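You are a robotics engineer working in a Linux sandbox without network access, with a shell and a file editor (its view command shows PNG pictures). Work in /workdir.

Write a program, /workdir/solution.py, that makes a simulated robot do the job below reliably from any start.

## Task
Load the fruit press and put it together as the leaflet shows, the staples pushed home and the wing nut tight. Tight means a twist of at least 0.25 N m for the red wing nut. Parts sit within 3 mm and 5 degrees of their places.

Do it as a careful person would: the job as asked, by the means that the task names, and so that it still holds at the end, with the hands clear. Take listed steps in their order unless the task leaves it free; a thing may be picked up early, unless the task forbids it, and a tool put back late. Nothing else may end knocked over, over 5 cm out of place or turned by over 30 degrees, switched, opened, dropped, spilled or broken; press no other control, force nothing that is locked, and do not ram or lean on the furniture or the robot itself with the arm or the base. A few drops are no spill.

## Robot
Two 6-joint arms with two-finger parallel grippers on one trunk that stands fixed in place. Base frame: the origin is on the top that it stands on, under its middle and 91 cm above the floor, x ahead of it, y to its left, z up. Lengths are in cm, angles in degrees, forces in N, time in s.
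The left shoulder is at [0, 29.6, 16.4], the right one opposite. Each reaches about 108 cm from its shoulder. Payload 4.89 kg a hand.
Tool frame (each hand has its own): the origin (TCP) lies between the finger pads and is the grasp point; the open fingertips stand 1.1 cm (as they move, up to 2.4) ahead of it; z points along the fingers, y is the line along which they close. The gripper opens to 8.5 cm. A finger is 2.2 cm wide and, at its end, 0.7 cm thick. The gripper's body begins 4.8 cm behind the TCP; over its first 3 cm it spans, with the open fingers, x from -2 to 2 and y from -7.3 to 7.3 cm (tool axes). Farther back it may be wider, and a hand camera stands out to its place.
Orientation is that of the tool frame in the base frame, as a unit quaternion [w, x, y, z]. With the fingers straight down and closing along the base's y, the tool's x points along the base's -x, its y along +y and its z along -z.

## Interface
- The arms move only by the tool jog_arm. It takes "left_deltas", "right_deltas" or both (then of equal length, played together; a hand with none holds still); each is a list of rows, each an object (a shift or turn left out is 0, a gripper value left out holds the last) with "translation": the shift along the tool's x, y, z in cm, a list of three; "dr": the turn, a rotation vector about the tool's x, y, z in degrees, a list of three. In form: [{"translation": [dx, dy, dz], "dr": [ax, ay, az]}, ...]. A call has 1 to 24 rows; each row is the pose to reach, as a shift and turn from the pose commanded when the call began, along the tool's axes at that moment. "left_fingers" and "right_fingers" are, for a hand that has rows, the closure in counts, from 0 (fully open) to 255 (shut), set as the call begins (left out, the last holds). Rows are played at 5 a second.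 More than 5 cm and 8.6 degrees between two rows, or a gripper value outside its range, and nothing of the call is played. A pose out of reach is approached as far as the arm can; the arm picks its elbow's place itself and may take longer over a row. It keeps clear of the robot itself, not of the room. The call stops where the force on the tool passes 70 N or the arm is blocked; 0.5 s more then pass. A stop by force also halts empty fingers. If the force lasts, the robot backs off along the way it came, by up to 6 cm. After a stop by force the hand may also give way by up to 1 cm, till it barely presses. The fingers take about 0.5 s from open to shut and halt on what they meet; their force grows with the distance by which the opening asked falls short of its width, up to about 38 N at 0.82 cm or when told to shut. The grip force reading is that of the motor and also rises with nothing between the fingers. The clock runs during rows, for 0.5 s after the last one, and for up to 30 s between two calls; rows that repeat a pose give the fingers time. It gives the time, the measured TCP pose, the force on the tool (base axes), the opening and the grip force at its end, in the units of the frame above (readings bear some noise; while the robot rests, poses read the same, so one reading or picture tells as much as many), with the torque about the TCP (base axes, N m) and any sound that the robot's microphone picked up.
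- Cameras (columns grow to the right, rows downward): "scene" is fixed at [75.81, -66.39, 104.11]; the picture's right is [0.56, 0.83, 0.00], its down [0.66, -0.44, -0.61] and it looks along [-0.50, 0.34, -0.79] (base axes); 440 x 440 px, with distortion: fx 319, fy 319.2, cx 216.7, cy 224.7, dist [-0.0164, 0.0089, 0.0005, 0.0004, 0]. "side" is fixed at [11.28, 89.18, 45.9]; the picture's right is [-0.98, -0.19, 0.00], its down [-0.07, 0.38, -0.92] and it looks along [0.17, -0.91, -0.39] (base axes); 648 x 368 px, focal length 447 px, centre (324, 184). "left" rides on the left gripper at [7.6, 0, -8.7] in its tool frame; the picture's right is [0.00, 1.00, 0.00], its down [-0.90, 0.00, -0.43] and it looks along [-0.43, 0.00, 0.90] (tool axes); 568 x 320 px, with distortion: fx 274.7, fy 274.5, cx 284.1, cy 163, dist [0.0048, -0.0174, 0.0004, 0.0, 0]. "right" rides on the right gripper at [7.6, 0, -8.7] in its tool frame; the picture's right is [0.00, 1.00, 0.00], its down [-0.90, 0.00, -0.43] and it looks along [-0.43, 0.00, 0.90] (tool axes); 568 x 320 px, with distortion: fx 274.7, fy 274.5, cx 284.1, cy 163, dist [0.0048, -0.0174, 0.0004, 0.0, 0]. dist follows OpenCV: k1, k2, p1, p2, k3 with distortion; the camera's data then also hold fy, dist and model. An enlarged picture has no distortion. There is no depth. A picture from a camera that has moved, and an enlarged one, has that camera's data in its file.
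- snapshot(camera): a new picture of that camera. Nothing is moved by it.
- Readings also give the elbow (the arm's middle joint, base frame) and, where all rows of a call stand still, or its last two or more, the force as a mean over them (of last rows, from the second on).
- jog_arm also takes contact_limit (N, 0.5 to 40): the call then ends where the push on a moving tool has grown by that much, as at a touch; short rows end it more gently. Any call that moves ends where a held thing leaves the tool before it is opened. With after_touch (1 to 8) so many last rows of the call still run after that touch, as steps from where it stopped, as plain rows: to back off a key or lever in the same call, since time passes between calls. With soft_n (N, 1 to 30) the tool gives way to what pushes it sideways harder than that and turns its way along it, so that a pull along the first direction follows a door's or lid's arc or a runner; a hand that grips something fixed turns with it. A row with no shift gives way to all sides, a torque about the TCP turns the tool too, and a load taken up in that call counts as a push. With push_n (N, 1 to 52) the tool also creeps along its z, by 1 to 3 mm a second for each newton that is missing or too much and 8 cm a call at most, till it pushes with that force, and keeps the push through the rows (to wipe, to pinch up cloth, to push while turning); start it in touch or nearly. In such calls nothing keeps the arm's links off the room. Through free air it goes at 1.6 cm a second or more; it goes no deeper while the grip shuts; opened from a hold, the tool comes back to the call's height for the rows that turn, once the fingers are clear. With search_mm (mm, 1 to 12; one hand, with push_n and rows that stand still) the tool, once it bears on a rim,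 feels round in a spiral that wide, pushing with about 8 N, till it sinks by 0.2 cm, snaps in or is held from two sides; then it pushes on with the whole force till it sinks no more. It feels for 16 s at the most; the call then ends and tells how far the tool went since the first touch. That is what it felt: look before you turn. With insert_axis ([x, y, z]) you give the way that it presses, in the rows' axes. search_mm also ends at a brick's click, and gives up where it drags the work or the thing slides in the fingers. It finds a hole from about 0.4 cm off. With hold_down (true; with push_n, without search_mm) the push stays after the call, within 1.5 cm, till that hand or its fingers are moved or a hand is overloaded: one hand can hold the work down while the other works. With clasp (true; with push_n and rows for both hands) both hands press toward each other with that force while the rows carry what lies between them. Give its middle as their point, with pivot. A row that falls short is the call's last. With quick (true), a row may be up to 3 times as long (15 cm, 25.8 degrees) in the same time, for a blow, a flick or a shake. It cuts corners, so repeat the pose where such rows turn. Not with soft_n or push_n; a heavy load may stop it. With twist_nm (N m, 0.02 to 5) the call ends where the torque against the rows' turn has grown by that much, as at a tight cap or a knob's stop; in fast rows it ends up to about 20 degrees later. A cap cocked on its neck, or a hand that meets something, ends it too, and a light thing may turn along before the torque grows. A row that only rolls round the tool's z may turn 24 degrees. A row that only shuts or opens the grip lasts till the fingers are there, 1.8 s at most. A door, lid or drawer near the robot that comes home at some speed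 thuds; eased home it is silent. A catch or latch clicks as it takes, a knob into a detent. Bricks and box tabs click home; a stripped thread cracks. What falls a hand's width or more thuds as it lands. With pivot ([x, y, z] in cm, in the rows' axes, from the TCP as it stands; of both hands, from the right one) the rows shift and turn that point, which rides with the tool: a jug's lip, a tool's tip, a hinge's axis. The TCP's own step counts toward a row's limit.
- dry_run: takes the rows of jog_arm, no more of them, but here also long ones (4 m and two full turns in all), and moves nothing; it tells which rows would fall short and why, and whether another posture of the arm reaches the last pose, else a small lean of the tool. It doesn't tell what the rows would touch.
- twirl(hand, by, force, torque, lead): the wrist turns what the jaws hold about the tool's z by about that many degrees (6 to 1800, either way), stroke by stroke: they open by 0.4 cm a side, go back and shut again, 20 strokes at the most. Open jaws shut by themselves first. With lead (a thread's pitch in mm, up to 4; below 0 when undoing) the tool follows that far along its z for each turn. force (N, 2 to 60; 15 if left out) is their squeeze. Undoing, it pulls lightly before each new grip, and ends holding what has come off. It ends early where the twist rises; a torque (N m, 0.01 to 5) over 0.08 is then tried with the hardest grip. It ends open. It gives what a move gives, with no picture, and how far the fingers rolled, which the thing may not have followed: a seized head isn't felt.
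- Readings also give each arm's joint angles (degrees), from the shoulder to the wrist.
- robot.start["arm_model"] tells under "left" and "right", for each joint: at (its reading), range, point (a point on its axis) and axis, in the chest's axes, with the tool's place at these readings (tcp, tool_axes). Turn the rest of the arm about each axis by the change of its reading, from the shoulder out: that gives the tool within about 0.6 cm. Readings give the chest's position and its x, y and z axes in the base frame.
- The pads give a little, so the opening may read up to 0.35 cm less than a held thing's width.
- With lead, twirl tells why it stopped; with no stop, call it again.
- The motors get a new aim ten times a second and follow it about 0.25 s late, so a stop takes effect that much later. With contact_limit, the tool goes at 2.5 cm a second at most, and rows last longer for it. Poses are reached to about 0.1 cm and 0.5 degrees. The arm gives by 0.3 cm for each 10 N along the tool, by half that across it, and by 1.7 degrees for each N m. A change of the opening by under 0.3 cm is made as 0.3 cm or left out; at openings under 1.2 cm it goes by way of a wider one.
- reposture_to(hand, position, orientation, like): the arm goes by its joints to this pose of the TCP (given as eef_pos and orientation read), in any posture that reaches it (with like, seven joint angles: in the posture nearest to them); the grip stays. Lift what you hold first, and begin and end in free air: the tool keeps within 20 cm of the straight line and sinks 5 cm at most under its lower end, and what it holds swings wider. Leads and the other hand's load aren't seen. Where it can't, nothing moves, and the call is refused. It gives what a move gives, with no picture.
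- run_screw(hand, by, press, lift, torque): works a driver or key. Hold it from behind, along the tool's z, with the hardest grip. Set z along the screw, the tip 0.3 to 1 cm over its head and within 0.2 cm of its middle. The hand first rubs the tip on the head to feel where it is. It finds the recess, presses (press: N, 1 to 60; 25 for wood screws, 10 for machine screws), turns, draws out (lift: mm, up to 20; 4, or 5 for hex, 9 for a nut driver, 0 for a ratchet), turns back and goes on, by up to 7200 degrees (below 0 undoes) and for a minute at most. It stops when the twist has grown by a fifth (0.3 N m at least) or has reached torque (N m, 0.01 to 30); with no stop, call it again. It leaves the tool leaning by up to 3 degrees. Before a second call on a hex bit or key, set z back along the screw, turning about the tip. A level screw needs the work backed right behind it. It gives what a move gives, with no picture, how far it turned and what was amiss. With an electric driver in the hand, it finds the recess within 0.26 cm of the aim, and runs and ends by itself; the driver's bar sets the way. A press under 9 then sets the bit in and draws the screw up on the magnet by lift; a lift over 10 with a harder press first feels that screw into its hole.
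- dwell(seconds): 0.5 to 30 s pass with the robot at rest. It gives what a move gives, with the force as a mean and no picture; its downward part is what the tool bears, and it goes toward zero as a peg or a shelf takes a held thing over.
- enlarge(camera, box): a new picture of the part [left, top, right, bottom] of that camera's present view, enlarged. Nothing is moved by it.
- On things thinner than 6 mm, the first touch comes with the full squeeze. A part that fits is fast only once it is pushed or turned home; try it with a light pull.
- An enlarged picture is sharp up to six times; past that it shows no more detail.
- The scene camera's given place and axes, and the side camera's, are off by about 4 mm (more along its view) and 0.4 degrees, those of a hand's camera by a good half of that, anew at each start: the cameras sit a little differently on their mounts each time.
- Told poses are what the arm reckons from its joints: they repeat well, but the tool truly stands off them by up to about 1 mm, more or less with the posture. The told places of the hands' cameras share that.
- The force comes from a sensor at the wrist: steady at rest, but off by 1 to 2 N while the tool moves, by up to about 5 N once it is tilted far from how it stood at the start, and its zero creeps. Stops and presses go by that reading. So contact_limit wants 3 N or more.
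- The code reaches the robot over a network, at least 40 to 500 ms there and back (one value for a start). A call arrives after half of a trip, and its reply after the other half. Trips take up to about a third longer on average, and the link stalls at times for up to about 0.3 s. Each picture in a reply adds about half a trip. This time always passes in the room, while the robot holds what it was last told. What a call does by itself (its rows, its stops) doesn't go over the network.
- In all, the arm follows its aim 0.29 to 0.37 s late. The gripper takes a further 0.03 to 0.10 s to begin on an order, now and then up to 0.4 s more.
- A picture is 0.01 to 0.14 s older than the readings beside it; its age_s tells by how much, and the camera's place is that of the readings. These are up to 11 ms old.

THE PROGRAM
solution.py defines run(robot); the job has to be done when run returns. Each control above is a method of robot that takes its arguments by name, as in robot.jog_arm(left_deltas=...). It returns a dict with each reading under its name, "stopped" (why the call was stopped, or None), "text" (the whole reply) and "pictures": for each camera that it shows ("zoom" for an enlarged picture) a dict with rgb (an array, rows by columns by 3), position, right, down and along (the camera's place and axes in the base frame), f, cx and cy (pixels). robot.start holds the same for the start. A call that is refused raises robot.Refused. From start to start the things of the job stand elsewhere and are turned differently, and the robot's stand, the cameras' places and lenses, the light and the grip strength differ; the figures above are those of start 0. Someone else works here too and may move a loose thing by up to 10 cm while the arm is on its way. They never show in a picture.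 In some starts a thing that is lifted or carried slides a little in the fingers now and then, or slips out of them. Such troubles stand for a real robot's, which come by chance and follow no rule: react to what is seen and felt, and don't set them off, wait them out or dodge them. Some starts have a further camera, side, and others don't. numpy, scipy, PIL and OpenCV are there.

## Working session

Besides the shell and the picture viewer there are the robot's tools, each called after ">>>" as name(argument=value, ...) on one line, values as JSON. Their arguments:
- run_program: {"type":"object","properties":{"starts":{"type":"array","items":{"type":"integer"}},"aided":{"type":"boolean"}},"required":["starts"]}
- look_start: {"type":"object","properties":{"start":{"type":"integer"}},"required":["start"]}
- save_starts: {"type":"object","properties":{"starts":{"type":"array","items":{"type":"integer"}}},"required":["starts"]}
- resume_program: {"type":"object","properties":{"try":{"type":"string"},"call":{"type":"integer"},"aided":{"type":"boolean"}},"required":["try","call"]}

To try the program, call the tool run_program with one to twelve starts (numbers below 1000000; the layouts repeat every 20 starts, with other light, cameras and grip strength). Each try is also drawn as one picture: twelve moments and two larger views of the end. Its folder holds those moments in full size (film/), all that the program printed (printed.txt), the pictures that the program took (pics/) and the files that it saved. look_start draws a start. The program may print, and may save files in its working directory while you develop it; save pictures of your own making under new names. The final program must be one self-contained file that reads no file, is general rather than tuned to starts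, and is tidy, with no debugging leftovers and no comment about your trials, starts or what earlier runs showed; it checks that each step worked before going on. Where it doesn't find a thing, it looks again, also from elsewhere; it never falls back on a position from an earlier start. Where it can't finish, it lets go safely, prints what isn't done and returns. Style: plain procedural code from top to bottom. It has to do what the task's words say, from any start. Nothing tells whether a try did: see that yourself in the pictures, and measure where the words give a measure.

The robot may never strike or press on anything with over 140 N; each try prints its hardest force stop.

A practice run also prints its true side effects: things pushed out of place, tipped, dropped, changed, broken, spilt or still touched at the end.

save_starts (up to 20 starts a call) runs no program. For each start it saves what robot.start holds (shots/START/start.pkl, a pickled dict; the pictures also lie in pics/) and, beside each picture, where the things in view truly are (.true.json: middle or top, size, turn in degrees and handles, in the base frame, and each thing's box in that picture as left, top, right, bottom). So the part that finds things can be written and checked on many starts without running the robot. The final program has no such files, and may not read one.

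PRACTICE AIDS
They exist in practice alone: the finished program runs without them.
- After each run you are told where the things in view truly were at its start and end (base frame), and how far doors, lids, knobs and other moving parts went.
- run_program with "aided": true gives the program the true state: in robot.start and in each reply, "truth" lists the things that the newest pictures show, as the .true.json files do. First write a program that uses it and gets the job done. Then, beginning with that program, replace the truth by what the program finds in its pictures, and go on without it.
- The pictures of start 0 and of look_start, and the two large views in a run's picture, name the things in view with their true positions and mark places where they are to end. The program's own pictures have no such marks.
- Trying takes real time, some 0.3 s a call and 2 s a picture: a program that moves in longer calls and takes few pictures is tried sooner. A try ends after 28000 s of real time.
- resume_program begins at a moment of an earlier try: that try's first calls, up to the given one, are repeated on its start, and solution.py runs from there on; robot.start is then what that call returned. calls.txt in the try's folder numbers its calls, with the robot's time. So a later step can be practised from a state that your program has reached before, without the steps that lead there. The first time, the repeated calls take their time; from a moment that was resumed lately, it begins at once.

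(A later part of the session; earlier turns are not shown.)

```bash
cd /workdir && cat src/10_geometry.py src/20_shapes.py src/30_robot.py
```

```text
"""Loads the fruit press and puts it together in the order of its leaflet.

Lengths are in cm, angles in degrees, forces in N; poses are 4 x 4 matrices in the base frame.
The press frame has its origin under the spindle, x along the basket's seam and the spout at -y.
"""
import cv2
import numpy as np
from numpy.linalg import inv, norm
from scipy.spatial.transform import Rotation


# ---------------------------------------------------------------- poses

def frame(axes=np.eye(3), origin=(0, 0, 0)):
    pose = np.eye(4)
    pose[:3, :3], pose[:3, 3] = axes, origin
    return pose


def shift(x=0.0, y=0.0, z=0.0):
    return frame(origin=(x, y, z))


def turn(x=0.0, y=0.0, z=0.0):
    """The pose that is turned by this rotation vector."""
    return frame(cv2.Rodrigues(np.radians([x, y, z]).astype(float))[0])


def rotation_vector(pose):
    return Rotation.from_matrix(pose[:3, :3]).as_rotvec(degrees=True)


def moved(pose, points):
    return np.asarray(points, float) @ pose[:3, :3].T + pose[:3, 3]


def unit(vectors):
    return vectors / (norm(vectors, axis=-1, keepdims=True) + 1e-9)


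def yaw_of(pose):
    return np.degrees(np.arctan2(pose[1, 0] - pose[0, 1], pose[0, 0] + pose[1, 1]))


def tilt_of(pose):
    return np.degrees(np.arccos(np.clip(pose[2, 2], -1, 1)))


def wrapped(angle, period=360.0):
    return (angle + period / 2) % period - period / 2


def turned_about(pose, point, vector):
    """The pose after a turn by a rotation vector (base axes) about a point."""
    return shift(*point) @ turn(*vector) @ shift(*-np.asarray(point)) @ pose


# ---------------------------------------------------------------- shapes
# A shape holds convex solids (rows of face planes) and samples of its edges (rows of point,
# direction, the normals of both faces, 1 where the edge shows only as an outline, and its rounding).

def arc(radius, first=0.0, last=360.0, count=24, centre=(0, 0)):
    angles = np.radians(np.linspace(first, last, count, endpoint=last - first != 360))
    return np.c_[np.cos(angles), np.sin(angles)] * radius + centre


def rectangle(x0, x1, y0, y1):
    return np.array([[x0, y0], [x1, y0], [x1, y1], [x0, y1]], float)


def segment(radius, flat, count=13):
    angle = np.degrees(np.arcsin(flat / radius))
    return arc(radius, angle, 180 - angle, count)


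def side_normals(outline):
    along = unit(np.roll(outline, -1, axis=0) - outline)
    return np.c_[along[:, 1], -along[:, 0], np.zeros(len(outline))]


def solid(outline, low, high):
    normals = side_normals(outline)
    sides = np.c_[normals, -(normals[:, :2] * outline).sum(1)]
    return np.vstack([sides, [0, 0, 1, -high], [0, 0, -1, low]])


def edge(start, end, first, second, outline_only=0, spacing=0.4):
    start, end = np.array(start, float), np.array(end, float)
    count = max(1, int(round(norm(end - start) / spacing)))
    points = start + (end - start) * ((np.arange(count) + 0.5) / count)[:, None]
    return np.c_[points, np.tile(np.r_[unit(end - start), first, second, outline_only, 0], (count, 1))]


def rim(outline, height, facing=1, closed=True, spacing=0.4):
    """The edges of an outline at one height, between a level face and the sides."""
    pairs = zip(outline, np.roll(outline, -1, axis=0), side_normals(outline))
    rows = [edge([*a, height], [*b, height], (0, 0, facing), n, 0, spacing) for a, b, n in pairs]
    return np.vstack(rows if closed else rows[:-1])


def uprights(outline, low, high, spacing=0.4):
    normals = side_normals(outline)
    corners = zip(outline, np.roll(normals, 1, axis=0), normals)
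    return np.vstack([edge([*p, low], [*p, high], a, b, a @ b > 0.8, spacing) for p, a, b in corners])


def prism(outline, low, high, spacing=0.4):
    edges = [rim(outline, high, 1, True, spacing), rim(outline, low, -1, True, spacing), uprights(outline, low, high, spacing)]
    return {'solids': [solid(outline, low, high)], 'edges': np.vstack(edges)}


def rounded(shape, radius):
    shape['edges'][:, 13] = radius
    shape['edges'][:, 12] = np.maximum(shape['edges'][:, 12], radius > 0.15)
    return shape


def marks(*edges):
    return {'solids': [], 'edges': np.vstack(edges)}


def bulk(*solids):
    return {'solids': list(solids), 'edges': np.zeros((0, 14))}


def hole(radius, height, centre=(0, 0), count=16):
    edges = rim(arc(radius, count=count, centre=centre), height, spacing=0.3)
    edges[:, 9:12] = (0, 0, 1)
    return marks(edges)


def placed(pose, shape):
    edges = shape['edges'].copy()
    edges[:, :3] = moved(pose, edges[:, :3])
    for column in (3, 6, 9):
        edges[:, column:column + 3] = edges[:, column:column + 3] @ pose[:3, :3].T
    return {'solids': [planes @ inv(pose) for planes in shape['solids']], 'edges': edges}


def depth_outside(planes, points):
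    """How far the points are outside a convex solid at least; negative inside it."""
    return (points @ planes[:, :3].T + planes[:, 3]).max(-1)


def joined(*shapes):
    """One shape from several, without the edges that are buried in it."""
    solids = [planes for shape in shapes for planes in shape['solids']]
    edges = np.vstack([shape['edges'] for shape in shapes])
    for planes in solids:
        edges = edges[depth_outside(planes, edges[:, :3]) > -0.08]
    low, high = edges[:, :3].min(0), edges[:, :3].max(0)
    return {'solids': solids, 'edges': edges, 'middle': (low + high) / 2, 'reach': norm(high - low) / 2}


def slab(length, width, corner):
    """The outline of a rectangle with round corners."""
    x, y = length / 2 - corner, width / 2 - corner
    return np.vstack([arc(corner, 90 * i, 90 * i + 90, 3, centre) for i, centre in enumerate([(x, y), (-x, y), (-x, -y), (x, -y)])])


FLOOR, SPINDLE_TOP, SPINDLE_RADIUS = 4.0, 19.0, 0.8
PAN_RADIUS, PAN_RIM = 10.83, 5.52
WALL_INNER, WALL_OUTER, WALL_TOP = 6.23, 6.91, 8.5
LUG_X, LUG_Y, LUG_TOP = 8.2, 1.1, 7.47
PIN_LENGTH = 2.2
BOARD_TOP = 1.2
ACROSS_X = frame([[0, 0, 1], [1, 0, 0], [0, 1, 0]])


def pan_shape():
    outer, inner = arc(PAN_RADIUS + 0.02, count=48), arc(PAN_RADIUS - 0.5, count=48)
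    ring = [hole(radius, FLOOR + 0.38, count=48) for radius in (7.21, 7.65)]
    wall = [solid(np.vstack([arc(PAN_RADIUS, a, a + 22.5, 2), arc(PAN_RADIUS - 0.4, a, a + 22.5, 2)[::-1]]), FLOOR, PAN_RIM)
            for a in np.arange(0, 360, 22.5)]
    tabs = [marks(rim(rectangle(a, b, -0.13, 0.13), FLOOR + 0.4, spacing=0.15)) for a, b in ((6.0, 7.2), (-7.2, -6.0))]
    spout = [edge((x, -11.2, 3.6), (x, -12.8, 3.6), (0, 0, 1), (0, 0, 1), 0, 0.2) for x in (-0.55, 0.55)]
    spindle = arc(SPINDLE_RADIUS + 0.015, count=16)
    return joined(bulk(solid(arc(PAN_RADIUS, count=16), 0, FLOOR), *wall, solid(rectangle(-0.6, 0.6, -13.3, -10), 1.5, 3.6)),
                  marks(rim(outer, PAN_RIM, spacing=0.7), rim(inner, PAN_RIM, spacing=0.7), *spout), *ring, *tabs,
                  bulk(solid(spindle, FLOOR, SPINDLE_TOP - 0.15)), marks(uprights(spindle, FLOOR + 0.5, SPINDLE_TOP - 0.3, 0.5)),
                  hole(0.63, SPINDLE_TOP), marks(edge((-1, 0, 0), (1, 0, 0), (0, 0, -1), (0, 0, -1))))


def half_shape():
    inner, outer, hoop = segment(WALL_INNER + 0.02, 0.35, 17), segment(WALL_OUTER + 0.02, 0.37, 17), segment(7.08, 0.4, 17)
    wall = np.vstack([outer, inner[::-1]])
    staves = [solid(np.array([hoop[i], hoop[i + 2], inner[i + 2], inner[i]]), 0, WALL_TOP) for i in range(0, 16, 2)]
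    hoops = np.vstack([rim(hoop, height, closed=False, spacing=0.6) for height in (1.48, 3.05, 6.0, 7.55)])
    hoops[:, 6:9] = hoops[:, 9:12]
    gaps = []
    for i in range(2, 16, 2):
        inward = np.r_[-unit(inner[i]), 0]
        gaps += [edge([*inner[i], WALL_TOP], [*outer[i], WALL_TOP], (0, 0, 1), (0, 0, 1), 0, 0.3),
                 edge([*inner[i], 0.3], [*inner[i], WALL_TOP - 0.3], inward, inward, 0, 1.0)]
    lugs = []
    for x in (-LUG_X, LUG_X):
        lugs += [prism(arc(0.75, count=16, centre=(x, LUG_Y)), 5.93, LUG_TOP), hole(0.35, LUG_TOP, (x, LUG_Y), 10)]
    return joined(bulk(*staves), marks(rim(wall, WALL_TOP), rim(wall, 0, -1), uprights(wall, 0, WALL_TOP), hoops, *gaps), *lugs)


def leaflet_shape():
    """A card that leans back on a stand."""
    profile, facing = np.array([[-9.65, 0], [9.65, 0], [4.5, 26.5]]), (0, -0.88, 0.47)
    card = [(-21, -9.65, 0), (21, -9.65, 0), (21, 4.5, 26.5), (-21, 4.5, 26.5)]
    edges = [edge(a, b, facing, np.negative(facing), 0, 1.0) for a, b in zip(card, card[1:] + card[:1])]
    return joined(marks(*edges, rim(rectangle(-21, 21, -9.6, 9.65), 0.1, spacing=1.0)),
                  bulk(solid(profile, -21, 21) @ inv(ACROSS_X)))


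SHAPES = {
    'pan': pan_shape(),
    'bag': joined(rounded(prism(segment(5.74, 1.02), 0, 5.18), 0.14)),
    'half': half_shape(),
    'staple': joined(rounded(prism(rectangle(-0.5, 0.5, -1.8, 1.8), PIN_LENGTH, 4.8, 0.2), 0.28),
                     *[prism(arc(0.3, count=12, centre=(0, y)), 0, PIN_LENGTH, 0.25) for y in (-LUG_Y, LUG_Y)]),
    'moon': joined(prism(segment(6.02, 0.91), 0, 1.17), rounded(prism(rectangle(-4.02, 4.02, 2.5, 3.84), 1.17, 2.77), 0.1)),
    'block': joined(rounded(prism(rectangle(-1.1, 1.1, -4.3, 4.3), 0, 2.4), 0.14)),
    'plate': joined(prism(arc(4.34, count=32), 0, 0.8), prism(arc(1.73), 0.8, 2.38), hole(0.87, 2.38)),
    'washer': joined(prism(arc(1.83), 0, 0.39), hole(0.89, 0.39)),
    'nut': joined(prism(arc(1.83, count=8), 0, 2.98), hole(0.83, 2.98, count=12),
                  *[rounded(prism(rectangle(x, x + 3.3, -0.7, 0.7), 1.2, 2.98), 0.4) for x in (1.5, -4.8)]),
    'board': {**joined(prism(slab(27, 29, 1.3), 0, BOARD_TOP, 0.8)), 'solids': [solid(slab(27, 29, 1.3), -9, BOARD_TOP)]},
    'holder': joined(prism(rectangle(-2.1, 2.1, -2.5, 2.5), -0.4, PIN_LENGTH, 0.8)),
    'leaflet': leaflet_shape(),
    'unseen': joined(prism(rectangle(14, 90, -70, 70), 0, 20, 50), prism(rectangle(56, 90, -32, 32), 20, 29, 50)),
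}

# ---------------------------------------------------------------- the robot's body

SIDE = {'left': -1, 'right': 1}
OTHER = {'left': 'right', 'right': 'left'}
SHOULDER = {}
JOINT_RANGE = np.array([[-168, -90, 12, -62, 20, -172], [168, 108, 161, 268, 160, 172]])
ELBOW_FOLDED = 158.3
OPEN = 8.53
DOWN = turn(y=180)
CAMERA = frame(np.array([[0, 1, 0], [-0.9028, 0, -0.43], [-0.43, 0, 0.9028]]).T, (7.6, 0, -8.68))
POLE = joined(prism(arc(4.6, count=10), 0, 7.5, 1.5), prism(rectangle(-8, 8.2, -2.8, 2.8), 7, 10.5, 1.0),
              placed(shift(0, 0, 9) @ turn(y=-17), prism(arc(2.6, count=8), 0, 70, 2.0)))
COLLAR_RADIUS = 10.0
COLLAR = joined(prism(arc(COLLAR_RADIUS, count=20), 3.3, 6.3, 1.0))
GRIPPERS = {}


def joints_for(hand, tool):
    """The joint angles that give this pose with the elbow up, or None."""
    side, pointing = SIDE[hand], tool[:3, 2]
    wrist = tool[:3, 3] - 24.2 * pointing - SHOULDER[hand]
    if np.hypot(*wrist[:2]) < 15:
        return None
    heading = np.arctan2(wrist[1], wrist[0]) - np.arcsin(side * 13.4 / np.hypot(*wrist[:2]))
    ahead, leftward = np.array([np.cos(heading), np.sin(heading), 0]), np.array([-np.sin(heading), np.cos(heading), 0])
    link = unit(np.cross(pointing, leftward))
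    out, up = (wrist - 10 * link) @ ahead, wrist[2] - 10 * link[2]
    cosine = (out ** 2 + up ** 2 - 42.5 ** 2 - 39.2 ** 2) / (2 * 42.5 * 39.2)
    if abs(cosine) > 1:
        return None
    elbow = np.arccos(cosine)
    lift = np.arctan2(out, up) - np.arctan2(39.2 * np.sin(elbow), 42.5 + 39.2 * cosine)
    pitch = wrapped(lift + elbow - np.arctan2(link @ ahead, link[2]), 2 * np.pi) + np.pi / 2
    return np.degrees([side * heading, lift, elbow, pitch, np.pi / 2 - side * np.arcsin(pointing @ leftward),
                       -side * np.arctan2(-link @ tool[:3, 1], -link @ tool[:3, 0])])


def allowed(joints, spare=0):
    return joints is not None and (joints > JOINT_RANGE[0] + spare).all() and (joints < JOINT_RANGE[1] - spare).all()


def link_poses(hand, joints):
    side = SIDE[hand]
    column = shift(*SHOULDER[hand]) @ turn(z=side * joints[0])
    upper = column @ turn(y=joints[1])
    fore = upper @ shift(z=42.5) @ turn(y=joints[2])
    wrist = fore @ shift(z=39.2) @ turn(y=-joints[3])
    tool = wrist @ shift(10, 13.4 * side) @ turn(x=side * (90 - joints[4])) @ shift(z=-24.2) @ turn(z=-side * joints[5]) @ DOWN
    return column, upper, fore, wrist, tool


def arm_balls(hand, joints):
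    """Balls (x, y, z, radius) that fill the arm: its base and upper arm, its forearm, and its wrist."""
    side = SIDE[hand]
    column, upper, fore, wrist, tool = link_poses(hand, joints)

    def balls(pose, radius, points):
        return np.c_[moved(pose, points), np.full(len(points), radius)]

    inner = [balls(column, 7.6, [(0, 0, -16)]), balls(column, 6.2, [(0, 0, -10), (0, 0, -6), (0, 0, -2), (0, 0, 2)]),
             balls(upper, 6.3, [(0, side * y, z) for y in (7, 11, 15) for z in (0, 42.5)]),
             balls(upper, 5.4, [(0, side * 13.8, z) for z in np.arange(4, 41, 4)])]
    middle = [balls(fore, 6.0, [(0, side, 0)]), balls(fore, 4.2, [(0, side * 0.7, z) for z in np.arange(4, 40, 3.5)])]
    outer = [balls(wrist, 4.3, [(0, -side, 0), (0, side * 6, 0), (-1, side * 13.4, 0), (4, side * 13.4, 0)]),
             balls(tool, 4.3, [(0, 0, z) for z in (-26, -22, -18, -15)])]
    return np.vstack(inner), np.vstack(middle), np.vstack(outer)


def fingertip(gap):
    """How far the fingertips stand ahead of the TCP at this opening."""
    return np.sqrt(5.71 ** 2 - (gap / 2 - 0.5) ** 2) - 3.26


def gripper_shape(gap):
    key = round(float(min(gap, OPEN)), 1)
    if key not in GRIPPERS:
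        pad, tip, angle = key / 2, fingertip(key), 0.8 * (1 - key / OPEN)
        knuckle_y, knuckle_z = 3.2 + 3.3 * np.cos(angle) + 0.37 * np.sin(angle), 3.3 * np.sin(angle) - 0.37 * np.cos(angle) - 8.4
        finger = [(pad, tip), (pad + 0.7, tip), (pad + 1.25, tip - 1.1), (pad + 1.4, tip - 3.8), (pad, tip - 3.8)]
        links = [(pad, tip - 3.9), (pad + 1.5, tip - 3.8), (pad + 3.1, tip - 4.3), (knuckle_y + 0.7, knuckle_z + 0.3),
                 (knuckle_y + 0.5, knuckle_z - 0.8), (3.2, -9.0)]
        knee = [(pad + 0.1, tip - 4.6), (pad + 1.3, tip - 5.3), (1.9, -8.0), (0.6, -7.4)]
        pieces = [prism(rectangle(-2, 2, -2.4, 2.4), -9.8, -4.8, 0.8), prism(arc(4.0, count=12), -14.2, -9.4, 1.0),
                  prism(rectangle(-5.7, -2, -1.8, 1.8), -11.6, -7.6, 0.8)]
        for outline, width in ((finger, 1.1), (links, 1.45), (knee, 1.95)):
            for mirror in (1, -1):
                hull = cv2.convexHull(np.float32(outline) * np.float32([mirror, 1]))[:, 0].astype(float)
                pieces.append(placed(ACROSS_X, prism(hull, -width, width, 0.5)))
        GRIPPERS[key] = joined(*pieces, prism(rectangle(6.5, 10.3, -2.3, 2.3), -12.4, -7.9, 0.8))
    return GRIPPERS[key]


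def distance_to(shape, pose, points, radii=0.0, limit=3.0):
    """The least distance from a shape to balls or points, counted up to a limit."""
    local, radii = moved(inv(pose), points), np.broadcast_to(radii, len(points))
    near = norm(local - shape['middle'], axis=1) < shape['reach'] + limit + radii
    if not near.any():
        return limit
    return min(limit, *[(depth_outside(planes, local[near]) - radii[near]).min() for planes in shape['solids']])


def distance_between(shape, pose, things, limit=3.0):
    """The least distance from a shape to other things, given as pairs of shape and pose."""
    points, middle, least = moved(pose, shape['edges'][:, :3]), moved(pose, shape['middle']), limit
    for other, place in things:
        if norm(moved(place, other['middle']) - middle) < shape['reach'] + other['reach'] + least:
            least = distance_to(other, place, points, limit=least)
            least = distance_to(shape, pose, moved(place, other['edges'][:, :3]), limit=least)
    return least


def ball_distance(first, second):
    return (norm(first[:, None, :3] - second[:, :3], axis=2) - first[:, None, 3] - second[:, 3]).min()


def body_room(hand, joints, gap, other_joints, other_gap=OPEN):
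    """How far this arm keeps from itself, the pole and the other arm; negative where its joints don't allow it."""
    if not allowed(joints):
        return -9.0
    inner, middle, outer = arm_balls(hand, joints)
    others, other_hand = np.vstack(arm_balls(OTHER[hand], other_joints)), (gripper_shape(other_gap), link_poses(OTHER[hand], other_joints)[4])
    moving, around, tool = np.vstack([middle, outer, inner[-10:]]), np.vstack([inner, middle, others]), link_poses(hand, joints)[4]
    return min((ELBOW_FOLDED - joints[2]) / 2, ball_distance(outer, inner), ball_distance(moving, others) - 1,
               distance_to(*other_hand, moving[:, :3], moving[:, 3] + 1), distance_to(gripper_shape(gap), tool, around[:, :3], around[:, 3]),
               distance_between(gripper_shape(gap), tool, [other_hand]), distance_to(POLE, np.eye(4), inner[:, :3], inner[:, 3]))
```

```bash
cd /workdir && cat src/40_vision.py src/45_finding.py
```

```text
# ---------------------------------------------------------------- pictures and edge fitting

MOUNT = {'left': np.eye(4), 'right': np.eye(4)}
STEP = np.float32(1 / 4000)


def view_of(picture, hand, blockers=()):
    """A picture without distortion, with its camera; blockers are solids that may hide things in it."""
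    rgb, f = picture['rgb'], float(picture['f'])
    centre = np.array([picture['cx'], picture['cy']]) - 0.5
    if 'dist' in picture:
        given = np.array([[f, 0, centre[0]], [0, picture.get('fy', f), centre[1]], [0, 0, 1]])
        wanted = np.array([[f, 0, centre[0]], [0, f, centre[1]], [0, 0, 1]])
        maps = cv2.initUndistortRectifyMap(given, np.array(picture['dist'], float), None, wanted, rgb.shape[1::-1], cv2.CV_32FC1)
        rgb = cv2.remap(rgb, *maps, cv2.INTER_CUBIC, borderMode=cv2.BORDER_REPLICATE)
    left, _, right = np.linalg.svd(np.c_[picture['right'], picture['down'], picture['along']])
    return {'hand': hand, 'told': frame(left @ right, picture['position']), 'f': f, 'centre': centre, 'rgb': rgb,
            'slopes': {}, 'blockers': list(blockers)}


def tones_of(view, blur):
    """The picture's brightness and two colour contrasts, on a scale that shade doesn't change."""
    red, green, blue = np.moveaxis(np.log(view['rgb'].astype(np.float32) + 20), 2, 0)
    return cv2.GaussianBlur(np.dstack([(red + green + blue) / 3, 1.5 * (red - green), 1.2 * (green - blue)]), (0, 0), blur)


def camera_of(view):
    return view['told'] @ MOUNT[view['hand']]


def projected(view, points):
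    local = moved(inv(camera_of(view)), points)
    depth = np.maximum(local[..., 2], 0.5)
    return local[..., :2] * (view['f'] / depth)[..., None] + view['centre'], depth


def in_picture(view, pixels, border=3):
    return ((pixels > border) & (pixels < np.array(view['rgb'].shape[1::-1]) - 1 - border)).all(-1)


def sampled(image, pixels):
    return cv2.remap(image, pixels.astype(np.float32), None, cv2.INTER_LINEAR, borderMode=cv2.BORDER_REPLICATE)


def slopes_of(view, blur):
    """The tones' slopes along columns and rows, scaled so that a sharp step reads its own height in STEP units."""
    level = int(np.clip(round(2 * np.log2(max(blur, 1.0))), 0, 6))
    if level not in view['slopes']:
        sigma = 2 ** (level / 2)
        soft, scale = tones_of(view, sigma), 2.5 * np.hypot(sigma, 1.0) / 8 / STEP
        view['slopes'][level] = [cv2.Sobel(soft, -1, 1 - i, i, scale=scale).round().astype(np.int16) for i in (0, 1)]
    return view['slopes'][level]


def hidden(points, eye, solids):
    """Which points have one of the solids between them and the eye."""
    towards = eye - points
    starts = points + 0.2 * unit(towards)
    found = np.zeros(len(points), bool)
    for planes in solids:
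        offset = starts @ planes[:, :3].T + planes[:, 3] + 0.04
        speed = towards @ planes[:, :3].T
        crossing = -offset / np.where(np.abs(speed) < 1e-9, 1e-9, speed)
        enter = np.where(speed < 0, crossing, 0).max(1)
        leave = np.where(speed >= 0, crossing, 1).min(1)
        found |= np.maximum(enter, 0) < np.minimum(leave, 1)
    return found


def facing_edges(shape, eye):
    """The edges of a shape that show from an eye, given in the shape's frame."""
    edges = shape['edges']
    towards = unit(eye - edges[:, :3])
    first, second = (edges[:, 6:9] * towards).sum(1), (edges[:, 9:12] * towards).sum(1)
    shown = np.where(edges[:, 12] > 0, first * second < 0, np.maximum(first, second) > 0.05)
    shown &= np.abs((edges[:, 3:6] * towards).sum(1)) < 0.97
    if len(shape['solids']) > 1:
        shown[shown] = ~hidden(edges[shown, :3], eye, shape['solids'])
    corner, beside = edges[:, 6:9] + edges[:, 9:12], unit(np.cross(edges[:, 3:6], towards))
    outward = np.where((first * second < 0)[:, None], beside * np.sign((beside * corner).sum(1))[:, None], unit(corner))
    inset = corner / (1 + (edges[:, 6:9] * edges[:, 9:12]).sum(1, keepdims=True))
    return np.c_[edges[:, :3] + edges[:, 13:] * (outward - inset), edges[:, 3:]][shown]


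def visible_edges(shape, pose, view, blockers):
    eye = camera_of(view)[:3, 3]
    edges = facing_edges(shape, moved(inv(pose), eye))
    points = moved(pose, edges[:, :3])
    inside = in_picture(view, projected(view, points)[0])
    edges, points = edges[inside], points[inside]
    ray = moved(pose, shape['middle']) + np.linspace(0, 1, 40)[:, None] * (eye - moved(pose, shape['middle']))
    near = [planes for planes in list(blockers) + view['blockers'] if depth_outside(planes, ray).min() < shape['reach']]
    return edges[~hidden(points, eye, near)]


def edge_matches(view, pose, edges, span):
    """Looks across each edge sample for the picture's edge, up to span cm to either side.

    Gives the offsets (cm), their strengths (0 to 1), the points, and the direction in which each point has to move.
    """
    points = moved(pose, edges[:, :3])
    pixels, depth = projected(view, points)
    along = unit(projected(view, points + 0.05 * edges[:, 3:6] @ pose[:3, :3].T)[0] - pixels)
    across = np.c_[-along[:, 1], along[:, 0]]
    scale = view['f'] / depth
    reach = np.maximum(span * scale, 2.0)
    steps = np.linspace(-1, 1, 21)
    probes = pixels[:, None] + (reach[:, None] * steps)[..., None] * across[:, None]
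    by_column, by_row = (STEP * sampled(slope, probes) for slope in slopes_of(view, 0.16 * np.median(reach)))
    rise = norm(by_column * across[:, None, :1] + by_row * across[:, None, 1:], axis=2)
    drift = norm(by_column * along[:, None, :1] + by_row * along[:, None, 1:], axis=2)
    clean = np.maximum(rise - 1.2 * drift, 0)[:, 1:-1]
    strength = clean ** 2 / (clean ** 2 + 0.09 ** 2) * ((rise[:, 1:-1] >= rise[:, :-2]) & (rise[:, 1:-1] > rise[:, 2:]))
    best = (strength * (clean + 0.1) ** 0.3 * np.exp(-1.5 * steps[1:-1] ** 2)).argmax(1)
    rows = np.arange(len(best))
    before, peak, after = (rise[rows, best + i] for i in range(3))
    fine = np.clip(0.5 * (before - after) / np.minimum(before - 2 * peak + after, -1e-6), -0.5, 0.5)
    offset = (steps[best + 1] + 0.1 * fine) * reach / scale
    direction = np.c_[across, -(across * (pixels - view['centre'])).sum(1) / view['f']] @ camera_of(view)[:3, :3].T
    return offset, strength[rows, best], points, direction


LOOSE = np.array([3, 3, 3, 30, 30, 30.0])
LEVEL = np.array([3, 3, 0.001, 0.01, 0.01, 30.0])
SPANS = (1.0, 0.7, 0.5, 0.35, 0.25, 0.18, 0.15)


def fitted(shape, pose, views, blockers=(), slack=LOOSE, spans=SPANS, axes=np.eye(3), calibrate=False):
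    """Moves a shape until its edges lie on those in the views; gives the pose and how well they agree (0 to 1).

    slack is how far it may well be off, in shifts and turns along the given axes. With calibrate, the mounts
    of the hands' cameras are fitted along with it.
    """
    hands = sorted({view['hand'] for view in views}) if calibrate else []
    slack = np.concatenate([slack] + [np.full(6, 0.5)] * len(hands))
    total = np.zeros(len(slack))
    for number, span in enumerate(spans):
        if number % 3 == 0:
            shown = [(view, visible_edges(shape, pose, view, blockers)) for view in views]
        middle = moved(pose, shape['middle'])
        offsets, strengths, rows = [np.zeros(0)], [np.zeros(0)], [np.zeros((0, len(slack)))]
        for view, edges in shown:
            if len(edges) < 4:
                continue
            offset, strength, points, direction = edge_matches(view, pose, edges, span)
            row = np.zeros((len(offset), len(slack)))
            row[:, :6] = np.c_[direction @ axes, np.radians(np.cross(points - middle, direction) @ axes)]
            if calibrate:
                camera, column = camera_of(view), 6 + 6 * hands.index(view['hand'])
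                lever = np.cross(points - camera[:3, 3], direction)
                row[:, column:column + 6] = -np.c_[direction @ camera[:3, :3], np.radians(lever @ camera[:3, :3])]
            offsets.append(offset), strengths.append(strength), rows.append(row)
        offset, strength, row = np.concatenate(offsets), np.concatenate(strengths), np.vstack(rows)
        step = np.zeros(len(slack))
        for scale in (span, 0.5 * span, 0.3 * span):
            weight = strength / (1 + ((offset - row @ step) / scale) ** 2) ** 2 / span ** 2
            normal = row.T @ (row * weight[:, None]) + np.diag(slack ** -2.0)
            step = np.linalg.solve(normal, row.T @ (weight * offset) - total / slack ** 2)
        total += step
        pose = shift(*axes @ step[:3]) @ turned_about(pose, middle, axes @ step[3:6])
        for i, hand in enumerate(hands):
            MOUNT[hand] = MOUNT[hand] @ shift(*step[6 + 6 * i:9 + 6 * i]) @ turn(*step[9 + 6 * i:12 + 6 * i])
    agreement = strength * np.exp(-((offset - row @ step) / 0.12) ** 2)
    return pose, agreement.sum() / (len(agreement) + 15)



# ---------------------------------------------------------------- finding things in wide views

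CELL, BINS, RIM = np.array([0.4, 0.4, 0.6]), 8, 60

# Hue with its spread, and the range of saturation.
COLOURS = {'green': (132, 30, 0.3, 3), 'pale': (61, 15, 0.33, 0.7), 'wood': (48, 14, 0.55, 1.3), 'brown': (35, 10, 0.6, 1.4),
           'red': (8, 16, 0.9, 4), 'yellow': (72, 14, 0.7, 3), 'any': (0, 9999, -1, 9)}

# How many there are, their colour, the angle after which they repeat, how far they may lean, and how they can lie.
KINDS = {
    'pan': (1, 'green', 360, 0, [turn()]),
    'board': (2, 'any', 180, 0, [turn()]),
    'plate': (1, 'red', 0, 30, [turn(), turn(x=180)]),
    'nut': (1, 'red', 180, 15, [turn(), turn(x=180), turn(x=90), turn(x=-90)]),
    'washer': (1, 'yellow', 0, 15, [turn()]),
    'staple': (2, 'red', 360, 0, [turn(), turn(y=90), turn(x=90), turn(x=180)]),
    'moon': (2, 'wood', 360, 30, [turn(), turn(x=180), turn(x=90)]),
    'bag': (2, 'pale', 360, 30, [turn(), turn(x=90), turn(x=-90)]),
    'half': (2, 'wood', 360, 30, [turn(), turn(x=-90), turn(x=90)]),
    'block': (2, 'brown', 180, 15, [turn(), turn(y=90), turn(x=90)]),
}


def likeness(tones, colour):
    hue, spread, low, high = COLOURS[colour]
    off = wrapped(np.degrees(np.arctan2(tones[..., 2], tones[..., 1])) - hue) / spread
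    saturation = np.hypot(tones[..., 1], tones[..., 2])
    return np.clip(1 + np.minimum(saturation - low, high - saturation) / (0.25 * abs(low)), 0, 1) / (1 + off ** 4)


def cue_maps(view):
    """For each pixel: how near it is to an edge in each level direction and in any, and how like each colour it is (0 to 255)."""
    by_column, by_row = (STEP * slope for slope in slopes_of(view, 1.0))
    xx, yy, xy = (by_column ** 2).sum(2), (by_row ** 2).sum(2), (by_column * by_row).sum(2)
    rise, angle = np.hypot(xx - yy, 2 * xy) ** 0.5, np.arctan2(2 * xy, xx - yy) / 2
    pixels = np.dstack(np.meshgrid(*map(np.arange, rise.shape[::-1])))
    across = np.dstack([np.cos(angle), np.sin(angle)])
    crest = (rise >= sampled(rise, pixels + across)) & (rise >= sampled(rise, pixels - across))
    strength = crest * rise ** 3 / (rise ** 3 + 0.11 ** 3)
    normal = np.dstack([across, -(across * (pixels - view['centre'])).sum(2) / view['f']]) @ camera_of(view)[:3, :3].T
    heading = np.degrees(np.arctan2(normal[..., 1], normal[..., 0]))
    maps = np.dstack([strength * np.clip(1.5 - np.abs(wrapped(heading - 180 * b / BINS, 180)) / 20, 0, 1) for b in range(BINS)])
    maps = cv2.GaussianBlur(cv2.dilate(maps.astype(np.float32), np.ones((3, 3))), (0, 0), 1.1)
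    maps = np.maximum(maps - 0.7 * cv2.blur(maps.mean(2), (15, 15))[..., None], 0)
    tones = tones_of(view, 0.8)
    return [cv2.convertScaleAbs(cue * view['free'], alpha=255)
            for cue in (*np.moveaxis(maps, 2, 0), maps.max(2), *[likeness(tones, colour) for colour in COLOURS])]


def cue_volume(views, corner=(0, -62, 0), size=(76, 124, 12.6)):
    """By height, cue and place in a box, over the table unless given: how well the views agree on that cue there (0 to 255)."""
    *cells, layers = (size / CELL).round().astype(int)
    total = np.zeros((layers, BINS + 1 + len(COLOURS), *cells), np.uint16)
    for view in views:
        maps = cue_maps(view)
        lens = np.array([[view['f'], 0, view['centre'][0]], [0, view['f'], view['centre'][1]], [0, 0, 1]])
        for layer in range(layers):
            warp = (lens @ inv(camera_of(view))[:3] @ frame(np.diag(CELL), corner) @ shift(z=layer))[:, [1, 0, 3]]
            places = np.tensordot(warp, [*np.indices(cells)[::-1], np.ones(cells)], 1)
            pixels = cv2.convertMaps(*np.float32(np.clip(places[:2] / np.maximum(places[2], 1), -9, 9999)), cv2.CV_16SC2)
            weight = np.uint16(np.clip((75 - places[2]) / 25, 0, 1) * (places[2] > 5) * 16)
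            for cue, sums in zip(maps, total[layer]):
                sums += weight * cv2.remap(cue, *pixels, cv2.INTER_LINEAR)
    cues = np.zeros((*total.shape[:2], cells[0] + 2 * RIM, cells[1] + 2 * RIM), np.uint8)
    for layer, sums in zip(cues, total):
        layer[:, RIM:-RIM, RIM:-RIM] = sums / (sums[-1] / np.float32(255) + 8)
    return {'cues': cues, 'corner': np.array(corner, float), 'cells': tuple(cells)}


def cells_of(volume, points):
    """The row, column and layer of the volume in which each point lies."""
    cells = ((points - volume['corner']) / CELL).round().astype(int) + (RIM, RIM, 0)
    return np.clip(cells, 0, np.array(volume['cues'].shape)[[2, 3, 0]] - 1)


def colour_cue(kind):
    return BINS + 1 + list(COLOURS).index(KINDS[kind][1])


def upper_edges(shape, pose, count):
    """Some edges that show from above, and points on the faces just inside them."""
    edges = placed(pose, {'solids': [], 'edges': facing_edges(shape, moved(inv(pose), (0, 0, 200)))})['edges']
    edges = edges[(np.maximum(edges[:, 8], edges[:, 11]) > 0.5) & (edges[:, 2] < edges[:, 2].min() + 9)]
    edges = edges[np.linspace(0, len(edges) - 1, min(len(edges), count)).astype(int)]
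    return edges, edges[:, :3] - 0.35 * unit((edges[:, 6:9] + edges[:, 9:12]) * (1, 1, 0))


def postures(kind, rest, floors=()):
    """The ways in which a kind may lie so and lean, before its turn about the vertical: on the table, or else at these heights."""
    shape, lean = SHAPES[kind], 45 if len(floors) else KINDS[kind][3]
    leans = [turn(*xy) for angle in range(15, lean + 1, 15) for xy in arc(angle, count=4 + angle // 5)]
    bases = {'staple': (0, BOARD_TOP, 1.6), 'washer': (0, BOARD_TOP, 2.0), 'pan': (0,), 'board': (0,)}.get(kind, (0, BOARD_TOP))
    for leaning, base in [(turn(), base) for base in floors or bases] + [(leaning, base) for leaning in leans for base in floors or [0]]:
        pose = leaning @ rest @ shift(*-shape['middle'])
        yield shift(z=base - moved(pose, shape['edges'][:, :3])[:, 2].min()) @ pose, 1 - tilt_of(leaning) / 400


def summed(volume, points, cues):
    """For each place of the volume, the mean of the cues at these points around it."""
    (rows, columns), total = volume['cells'], np.zeros(volume['cells'], np.uint16)
    for (i, j, layer), cue in zip(cells_of(volume, points + volume['corner'] * (1, 1, 0)), np.broadcast_to(cues, len(points))):
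        total += volume['cues'][layer, cue, i:i + rows, j:j + columns]
    return total.astype(np.float32) / np.float32(255 * len(points))


def likely_poses(volume, kind, count, rest, floors=()):
    """The poses at which a kind agrees best with the volume: a few for each of the best places."""
    shape, poses, maps = SHAPES[kind], [], []
    for posture, odds in postures(kind, rest, floors):
        edges, inside = upper_edges(shape, posture, int(30 + 4 * shape['reach']))
        best, best_yaw = np.zeros((2, *volume['cells']), np.float32)
        for yaw in np.arange(0, KINDS[kind][2] or 1, 9 if shape['reach'] < 12 else 3):
            bins = ((np.degrees(np.arctan2(edges[:, 3], -edges[:, 4])) + yaw) * BINS / 180).round().astype(int) % BINS
            score = summed(volume, moved(turn(z=yaw), edges[:, :3]), np.where(np.abs(edges[:, 5]) < 0.6, bins, BINS))
            score *= 0.25 + summed(volume, moved(turn(z=yaw), inside[::3]), colour_cue(kind))
            np.copyto(best_yaw, yaw, where=score > best)
            np.maximum(best, score, out=best)
        poses.append((posture, best_yaw))
        maps.append(best * odds)
    maps, found = np.array(maps), []
    overall = maps.max(0)
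    for _ in range(count):
        i, j = np.unravel_index(overall.argmax(), overall.shape)
        first = np.maximum((i - 5, j - 5), 0)
        around, group = maps[:, first[0]:i + 6, first[1]:j + 6], []
        for number in np.argsort(-around.max((1, 2)))[:3 + len(floors)]:
            cell = first + np.unravel_index(around[number].argmax(), around.shape[1:])
            group.append(shift(*volume['corner'][:2] + cell * CELL[:2]) @ turn(z=poses[number][1][tuple(cell)]) @ poses[number][0])
        found.append(group)
        overall[max(i - 7, 0):i + 8, max(j - 7, 0):j + 8] = 0
    return found
```

```bash
cd /workdir && cat src/50_motion.py
```

```text
# ---------------------------------------------------------------- moving

READING = {}
THINGS = {}
HELD = {}
BEYOND = joined(prism(rectangle(78, 130, -90, 90), 0, 120, 200))
LOW_AIR = joined(prism(rectangle(14, 90, -62, 62), 0, 8.0, 50))
LEAFLET_AIR = joined(placed(ACROSS_X, prism(np.array([[-11.5, 0], [12, 0], [12, 28], [3.5, 28]]), -22.5, 22.5, 3.0)))


class Trouble(Exception):
    """A step didn't go as it should; it may be tried again after a new look round."""


class Setback(Trouble):
    """A step has to be done again, but all is known."""


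def noted(reply):
    READING.update({key: value for key, value in reply.items() if key != 'pictures'})
    for hand, held in HELD.items():
        THINGS[held['name']]['pose'] = tool_pose(hand) @ held['pose']
    return reply


def tool_pose(hand):
    w, x, y, z = READING[hand + '_orientation']
    return frame(Rotation.from_quat([x, y, z, w]).as_matrix(), READING[hand + '_eef_pos'])


def joints_now(hand):
    return np.delete(np.array(READING[hand + '_joint angles'], float), 2)


def gap_now(hand):
    return float(np.clip(READING[hand + '_finger_gap'], 0, OPEN))


def obstacles(left_out=None):
    """Shapes and poses of the robot's pole, the collars round its arms' feet, the room beyond the work, and all things but one."""
    fixed = [(POLE, np.eye(4)), (BEYOND, np.eye(4))] + [(COLLAR, shift(*point[:2])) for point in SHOULDER.values()]
    return fixed + [(SHAPES[thing['kind']], thing['pose']) for name, thing in THINGS.items() if name != left_out]


def kept_clear(left_out=None):
    """The obstacles, and the air that a travelling arm leaves over the table and round the leaflet."""
    around = [(LEAFLET_AIR, THINGS['leaflet']['pose'])] if 'leaflet' in THINGS else []
    return obstacles(left_out) + [(LOW_AIR, np.eye(4))] + around


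def solids_of(things):
    return [planes @ inv(pose) for shape, pose in things for planes in shape['solids']]


def hand_room(tool, gap, things, load=None):
    """How far the gripper and its load (shape and pose in the tool frame) keep from the table and the things."""
    room = 3.0
    for shape, pose in [(gripper_shape(gap), tool)] + ([(load[0], tool @ load[1])] if load else []):
        room = min(moved(pose, shape['edges'][:, :3])[:, 2].min(), distance_between(shape, pose, things, room))
    return room


def arm_room(hand, joints, gap, things, other_joints, load=None, other_gap=OPEN):
    """How far the arm keeps from the table and the things, and arm and load from the robot itself."""
    room = body_room(hand, joints, gap, other_joints, other_gap)
    if room < 0:
        return room
    balls = np.vstack(arm_balls(hand, joints)[1:])
    if load:
        own = np.vstack([arm_balls(hand, joints)[0], *arm_balls(OTHER[hand], other_joints)])
        pose, other_hand = link_poses(hand, joints)[4] @ load[1], (gripper_shape(other_gap), link_poses(OTHER[hand], other_joints)[4])
        room = distance_between(load[0], pose, [other_hand], distance_to(load[0], pose, own[:, :3], own[:, 3], room))
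    return min(room, (balls[:, 2] - balls[:, 3]).min(),
               *[distance_to(shape, pose, balls[:, :3], balls[:, 3], room) for shape, pose in things])


def room_at(hand, joints, gap, things, load=None):
    room = arm_room(hand, joints, gap, things, joints_now(OTHER[hand]), load, gap_now(OTHER[hand]))
    return min(room, hand_room(link_poses(hand, joints)[4], gap, things, load))


def load_of(hand):
    return (SHAPES[THINGS[HELD[hand]['name']]['kind']], HELD[hand]['pose']) if hand in HELD else None


def line(start, end, step=4.5, angle=8.0):
    """Poses along the straight way from one pose to another."""
    way, vector = end[:3, 3] - start[:3, 3], rotation_vector(inv(start) @ end)
    count = int(max(1, np.ceil(norm(way) / step), np.ceil(norm(vector) / angle)))
    return [shift(*way * part) @ start @ turn(*vector * part) for part in np.arange(1, count + 1) / count]


def rows_for(base, poses):
    steps = [inv(base) @ pose for pose in poses]
    return [{'translation': step[:3, 3].tolist(), 'dr': rotation_vector(step).tolist()} for step in steps]


def in_reach(robot, hand, poses):
    return 'fall short' not in robot.dry_run(**{hand + '_deltas': rows_for(tool_pose(hand), poses)})['text']


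def play(robot, hand, poses, gap=None, **options):
    """Takes the tool through the poses; gives the reason for a stop, or None."""
    if gap is not None:
        options[hand + '_fingers'] = int(np.clip(round(255 * (1 - gap / OPEN)), 0, 255))
    poses = [tool_pose(hand), *poses]
    for first in range(1, len(poses), 20):
        options[hand + '_deltas'] = rows_for(poses[first - 1], poses[first:first + 20])
        reply = noted(robot.jog_arm(**options))
        if reply['stopped'] or any('out of reach' in key for key in reply):
            return reply['stopped'] or 'out of reach'
    return None


def glide(robot, hand, goal, step=3.0, **options):
    return play(robot, hand, line(tool_pose(hand), goal, step) + [goal], **options)


def set_fingers(robot, hand, gap):
    play(robot, hand, [tool_pose(hand)] * 3, gap)
    return gap_now(hand)


def joint_way(hand, stations):
    """Joint angles along straight joint moves through the stations, close enough to serve as rows."""
    fine = [a + (b - a) * part for a, b in zip(stations, stations[1:])
            for part in np.linspace(0, 1, int(np.abs(b - a).max() / 0.7) + 2)[1:]]
    way, last, before = [], link_poses(hand, stations[0])[4], stations[0]
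    for joints in fine:
        if len(line(last, link_poses(hand, joints)[4], 4.6, 8.0)) > 1 or np.abs(joints - (way or stations[:1])[-1]).max() > 12:
            way.append(before)
            last = link_poses(hand, before)[4]
        before = joints
    return way + [stations[-1]]


def searched_way(hand, first, last, clear, passable):
    """Joint stations from first to last, or None: a tree of clear moves grows from either end, by the shortest detours first."""
    dice, trees = np.random.default_rng(int(READING['time'])), [[[first]], [[last]]]
    vias = first + (last - first) * dice.uniform(-0.1, 1.1, (700, 1))
    vias += dice.normal(size=(700, 6)) * (25, 14, 14, 18, 12, 35) * dice.uniform(0.2, 1.3, (700, 1))

    def length(a, b):
        return norm((link_poses(hand, a)[4] - link_poses(hand, b)[4])[:3, 3]) + 0.2 * norm((a - b) * (1, 1, 1, 1, 1, 0.4))

    for via in sorted(vias, key=lambda via: length(first, via) + length(via, last)):
        if via[2] < 30 or link_poses(hand, via)[4][2, 2] > 0.2 or not clear(via):
            continue
        ways = []
        for tree in trees:
            nearest = sorted(tree, key=lambda way: norm((way[-1] - via) * (1, 1, 1, 0.5, 0.5, 0.2)))[:2]
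            ways.append(next((way + [via] for way in sorted(nearest, key=len) if passable([way[-1], via])), None))
            tree += ways[-1:] if ways[-1] else []
        if all(ways):
            stations = ways[0] + ways[1][-2::-1]
            for i in range(len(stations) - 2, 0, -1):
                if len(stations) > 3 and passable([stations[i - 1], stations[i + 1]]):
                    del stations[i]
            return stations
    return None


def route(hand, goal, gap, search=False, unusual=False):
    """Poses that take the hand to the goal clear of everything and above all that is loose, or None.

    With search, it looks further when the usual ways are barred; with unusual, it leaves those out.
    """
    start, things, load = tool_pose(hand), kept_clear(HELD.get(hand, {}).get('name')), load_of(hand)
    first, last = joints_now(hand), joints_for(hand, goal)
    if last is None:
        return None
    ends = [(pose[:3, 3], room_at(hand, joints, gap, things, load)) for pose, joints in ((start, first), (goal, last))]

    def raised(pose, height):
        return joints_for(hand, shift(z=max(0, height - pose[2, 3])) @ pose)

    def clear(joints):
        point = link_poses(hand, joints)[4][:3, 3]
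        needed = min(2.0, *[room - 0.15 + 0.15 * norm(point - end) for end, room in ends])
        return room_at(hand, joints, gap, things, load) >= needed

    def passable(stations):
        way = joint_way(hand, stations)
        return all(clear(joints) for joints in way[2::4] + way[::4] + way[1::2])

    detours = [[]] + [[raised(start, height), raised(goal, height)] for height in (18, 24, 30, 36, 43)]
    for height in (32, 42):
        hub = np.array([(first[0] + last[0]) / 2, -5, 88 - height / 2, 83 - height / 2, 90, (first[5] + last[5]) / 2])
        detours.append([raised(start, height), hub, raised(goal, height)])
        detours.append([raised(start, height), np.r_[first[0], hub[1:]], np.r_[last[0], hub[1:]], raised(goal, height)])
    ways = ([first, *detour, last] for detour in detours if not unusual and all(joints is not None for joints in detour))
    stations = next(filter(passable, ways), None) or (search and searched_way(hand, first, last, clear, passable))
    return [link_poses(hand, joints)[4] for joints in joint_way(hand, stations)] if stations else None


def travel(robot, hand, goal, gap=None):
    """Moves the hand through free air; where it is halted, it backs up a little and takes another way."""
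    for attempt in range(3):
        poses = route(hand, goal, gap or gap_now(hand), True, attempt > 0)
        if poses is None:
            raise Trouble('there is no clear way for the %s arm' % hand)
        poses.insert(0, tool_pose(hand))
        stopped = play(robot, hand, poses[1:] + poses[-1:], gap)
        if stopped and stopped != 'out of reach':
            raise Trouble(stopped)
        if stopped:
            nearest = min(range(len(poses)), key=lambda row: len(line(tool_pose(hand), poses[row], 0.2, 0.5)))
            glide(robot, hand, poses[max(nearest - 1, 0)])
            continue
        for _ in range(3):
            if norm((goal - tool_pose(hand))[:3, 3]) > 0.15:
                noted(robot.dwell(seconds=0.5))
                glide(robot, hand, goal)
        if norm((goal - tool_pose(hand))[:3, 3]) < 0.6:
            return
    raise Trouble('the %s arm fell short' % hand)


def arrives(robot, hand, goal, gap=None):
    """Like travel, where there is another choice if the hand doesn't get there."""
    try:
        travel(robot, hand, goal, gap)
    except Trouble as trouble:
        print(trouble)
        return False
    return True


def parked_joints(heading):
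    return np.array([-heading, -20, 100, 80, 90, -heading / 2])


def parked_pose(hand, heading):
    return link_poses(hand, parked_joints(heading))[4]


def park(robot, hand, heading=60):
    """Takes an arm out of the way; the other one first, if that bars it."""
    other, joints = OTHER[hand], parked_joints(heading)
    if np.abs(joints_now(hand) - joints)[:3].max() < 3:
        return
    if body_room(hand, joints, OPEN, joints_now(other)) < 2 or not arrives(robot, hand, parked_pose(hand, heading)):
        travel(robot, other, parked_pose(other, 60))
        travel(robot, hand, parked_pose(hand, heading))
```

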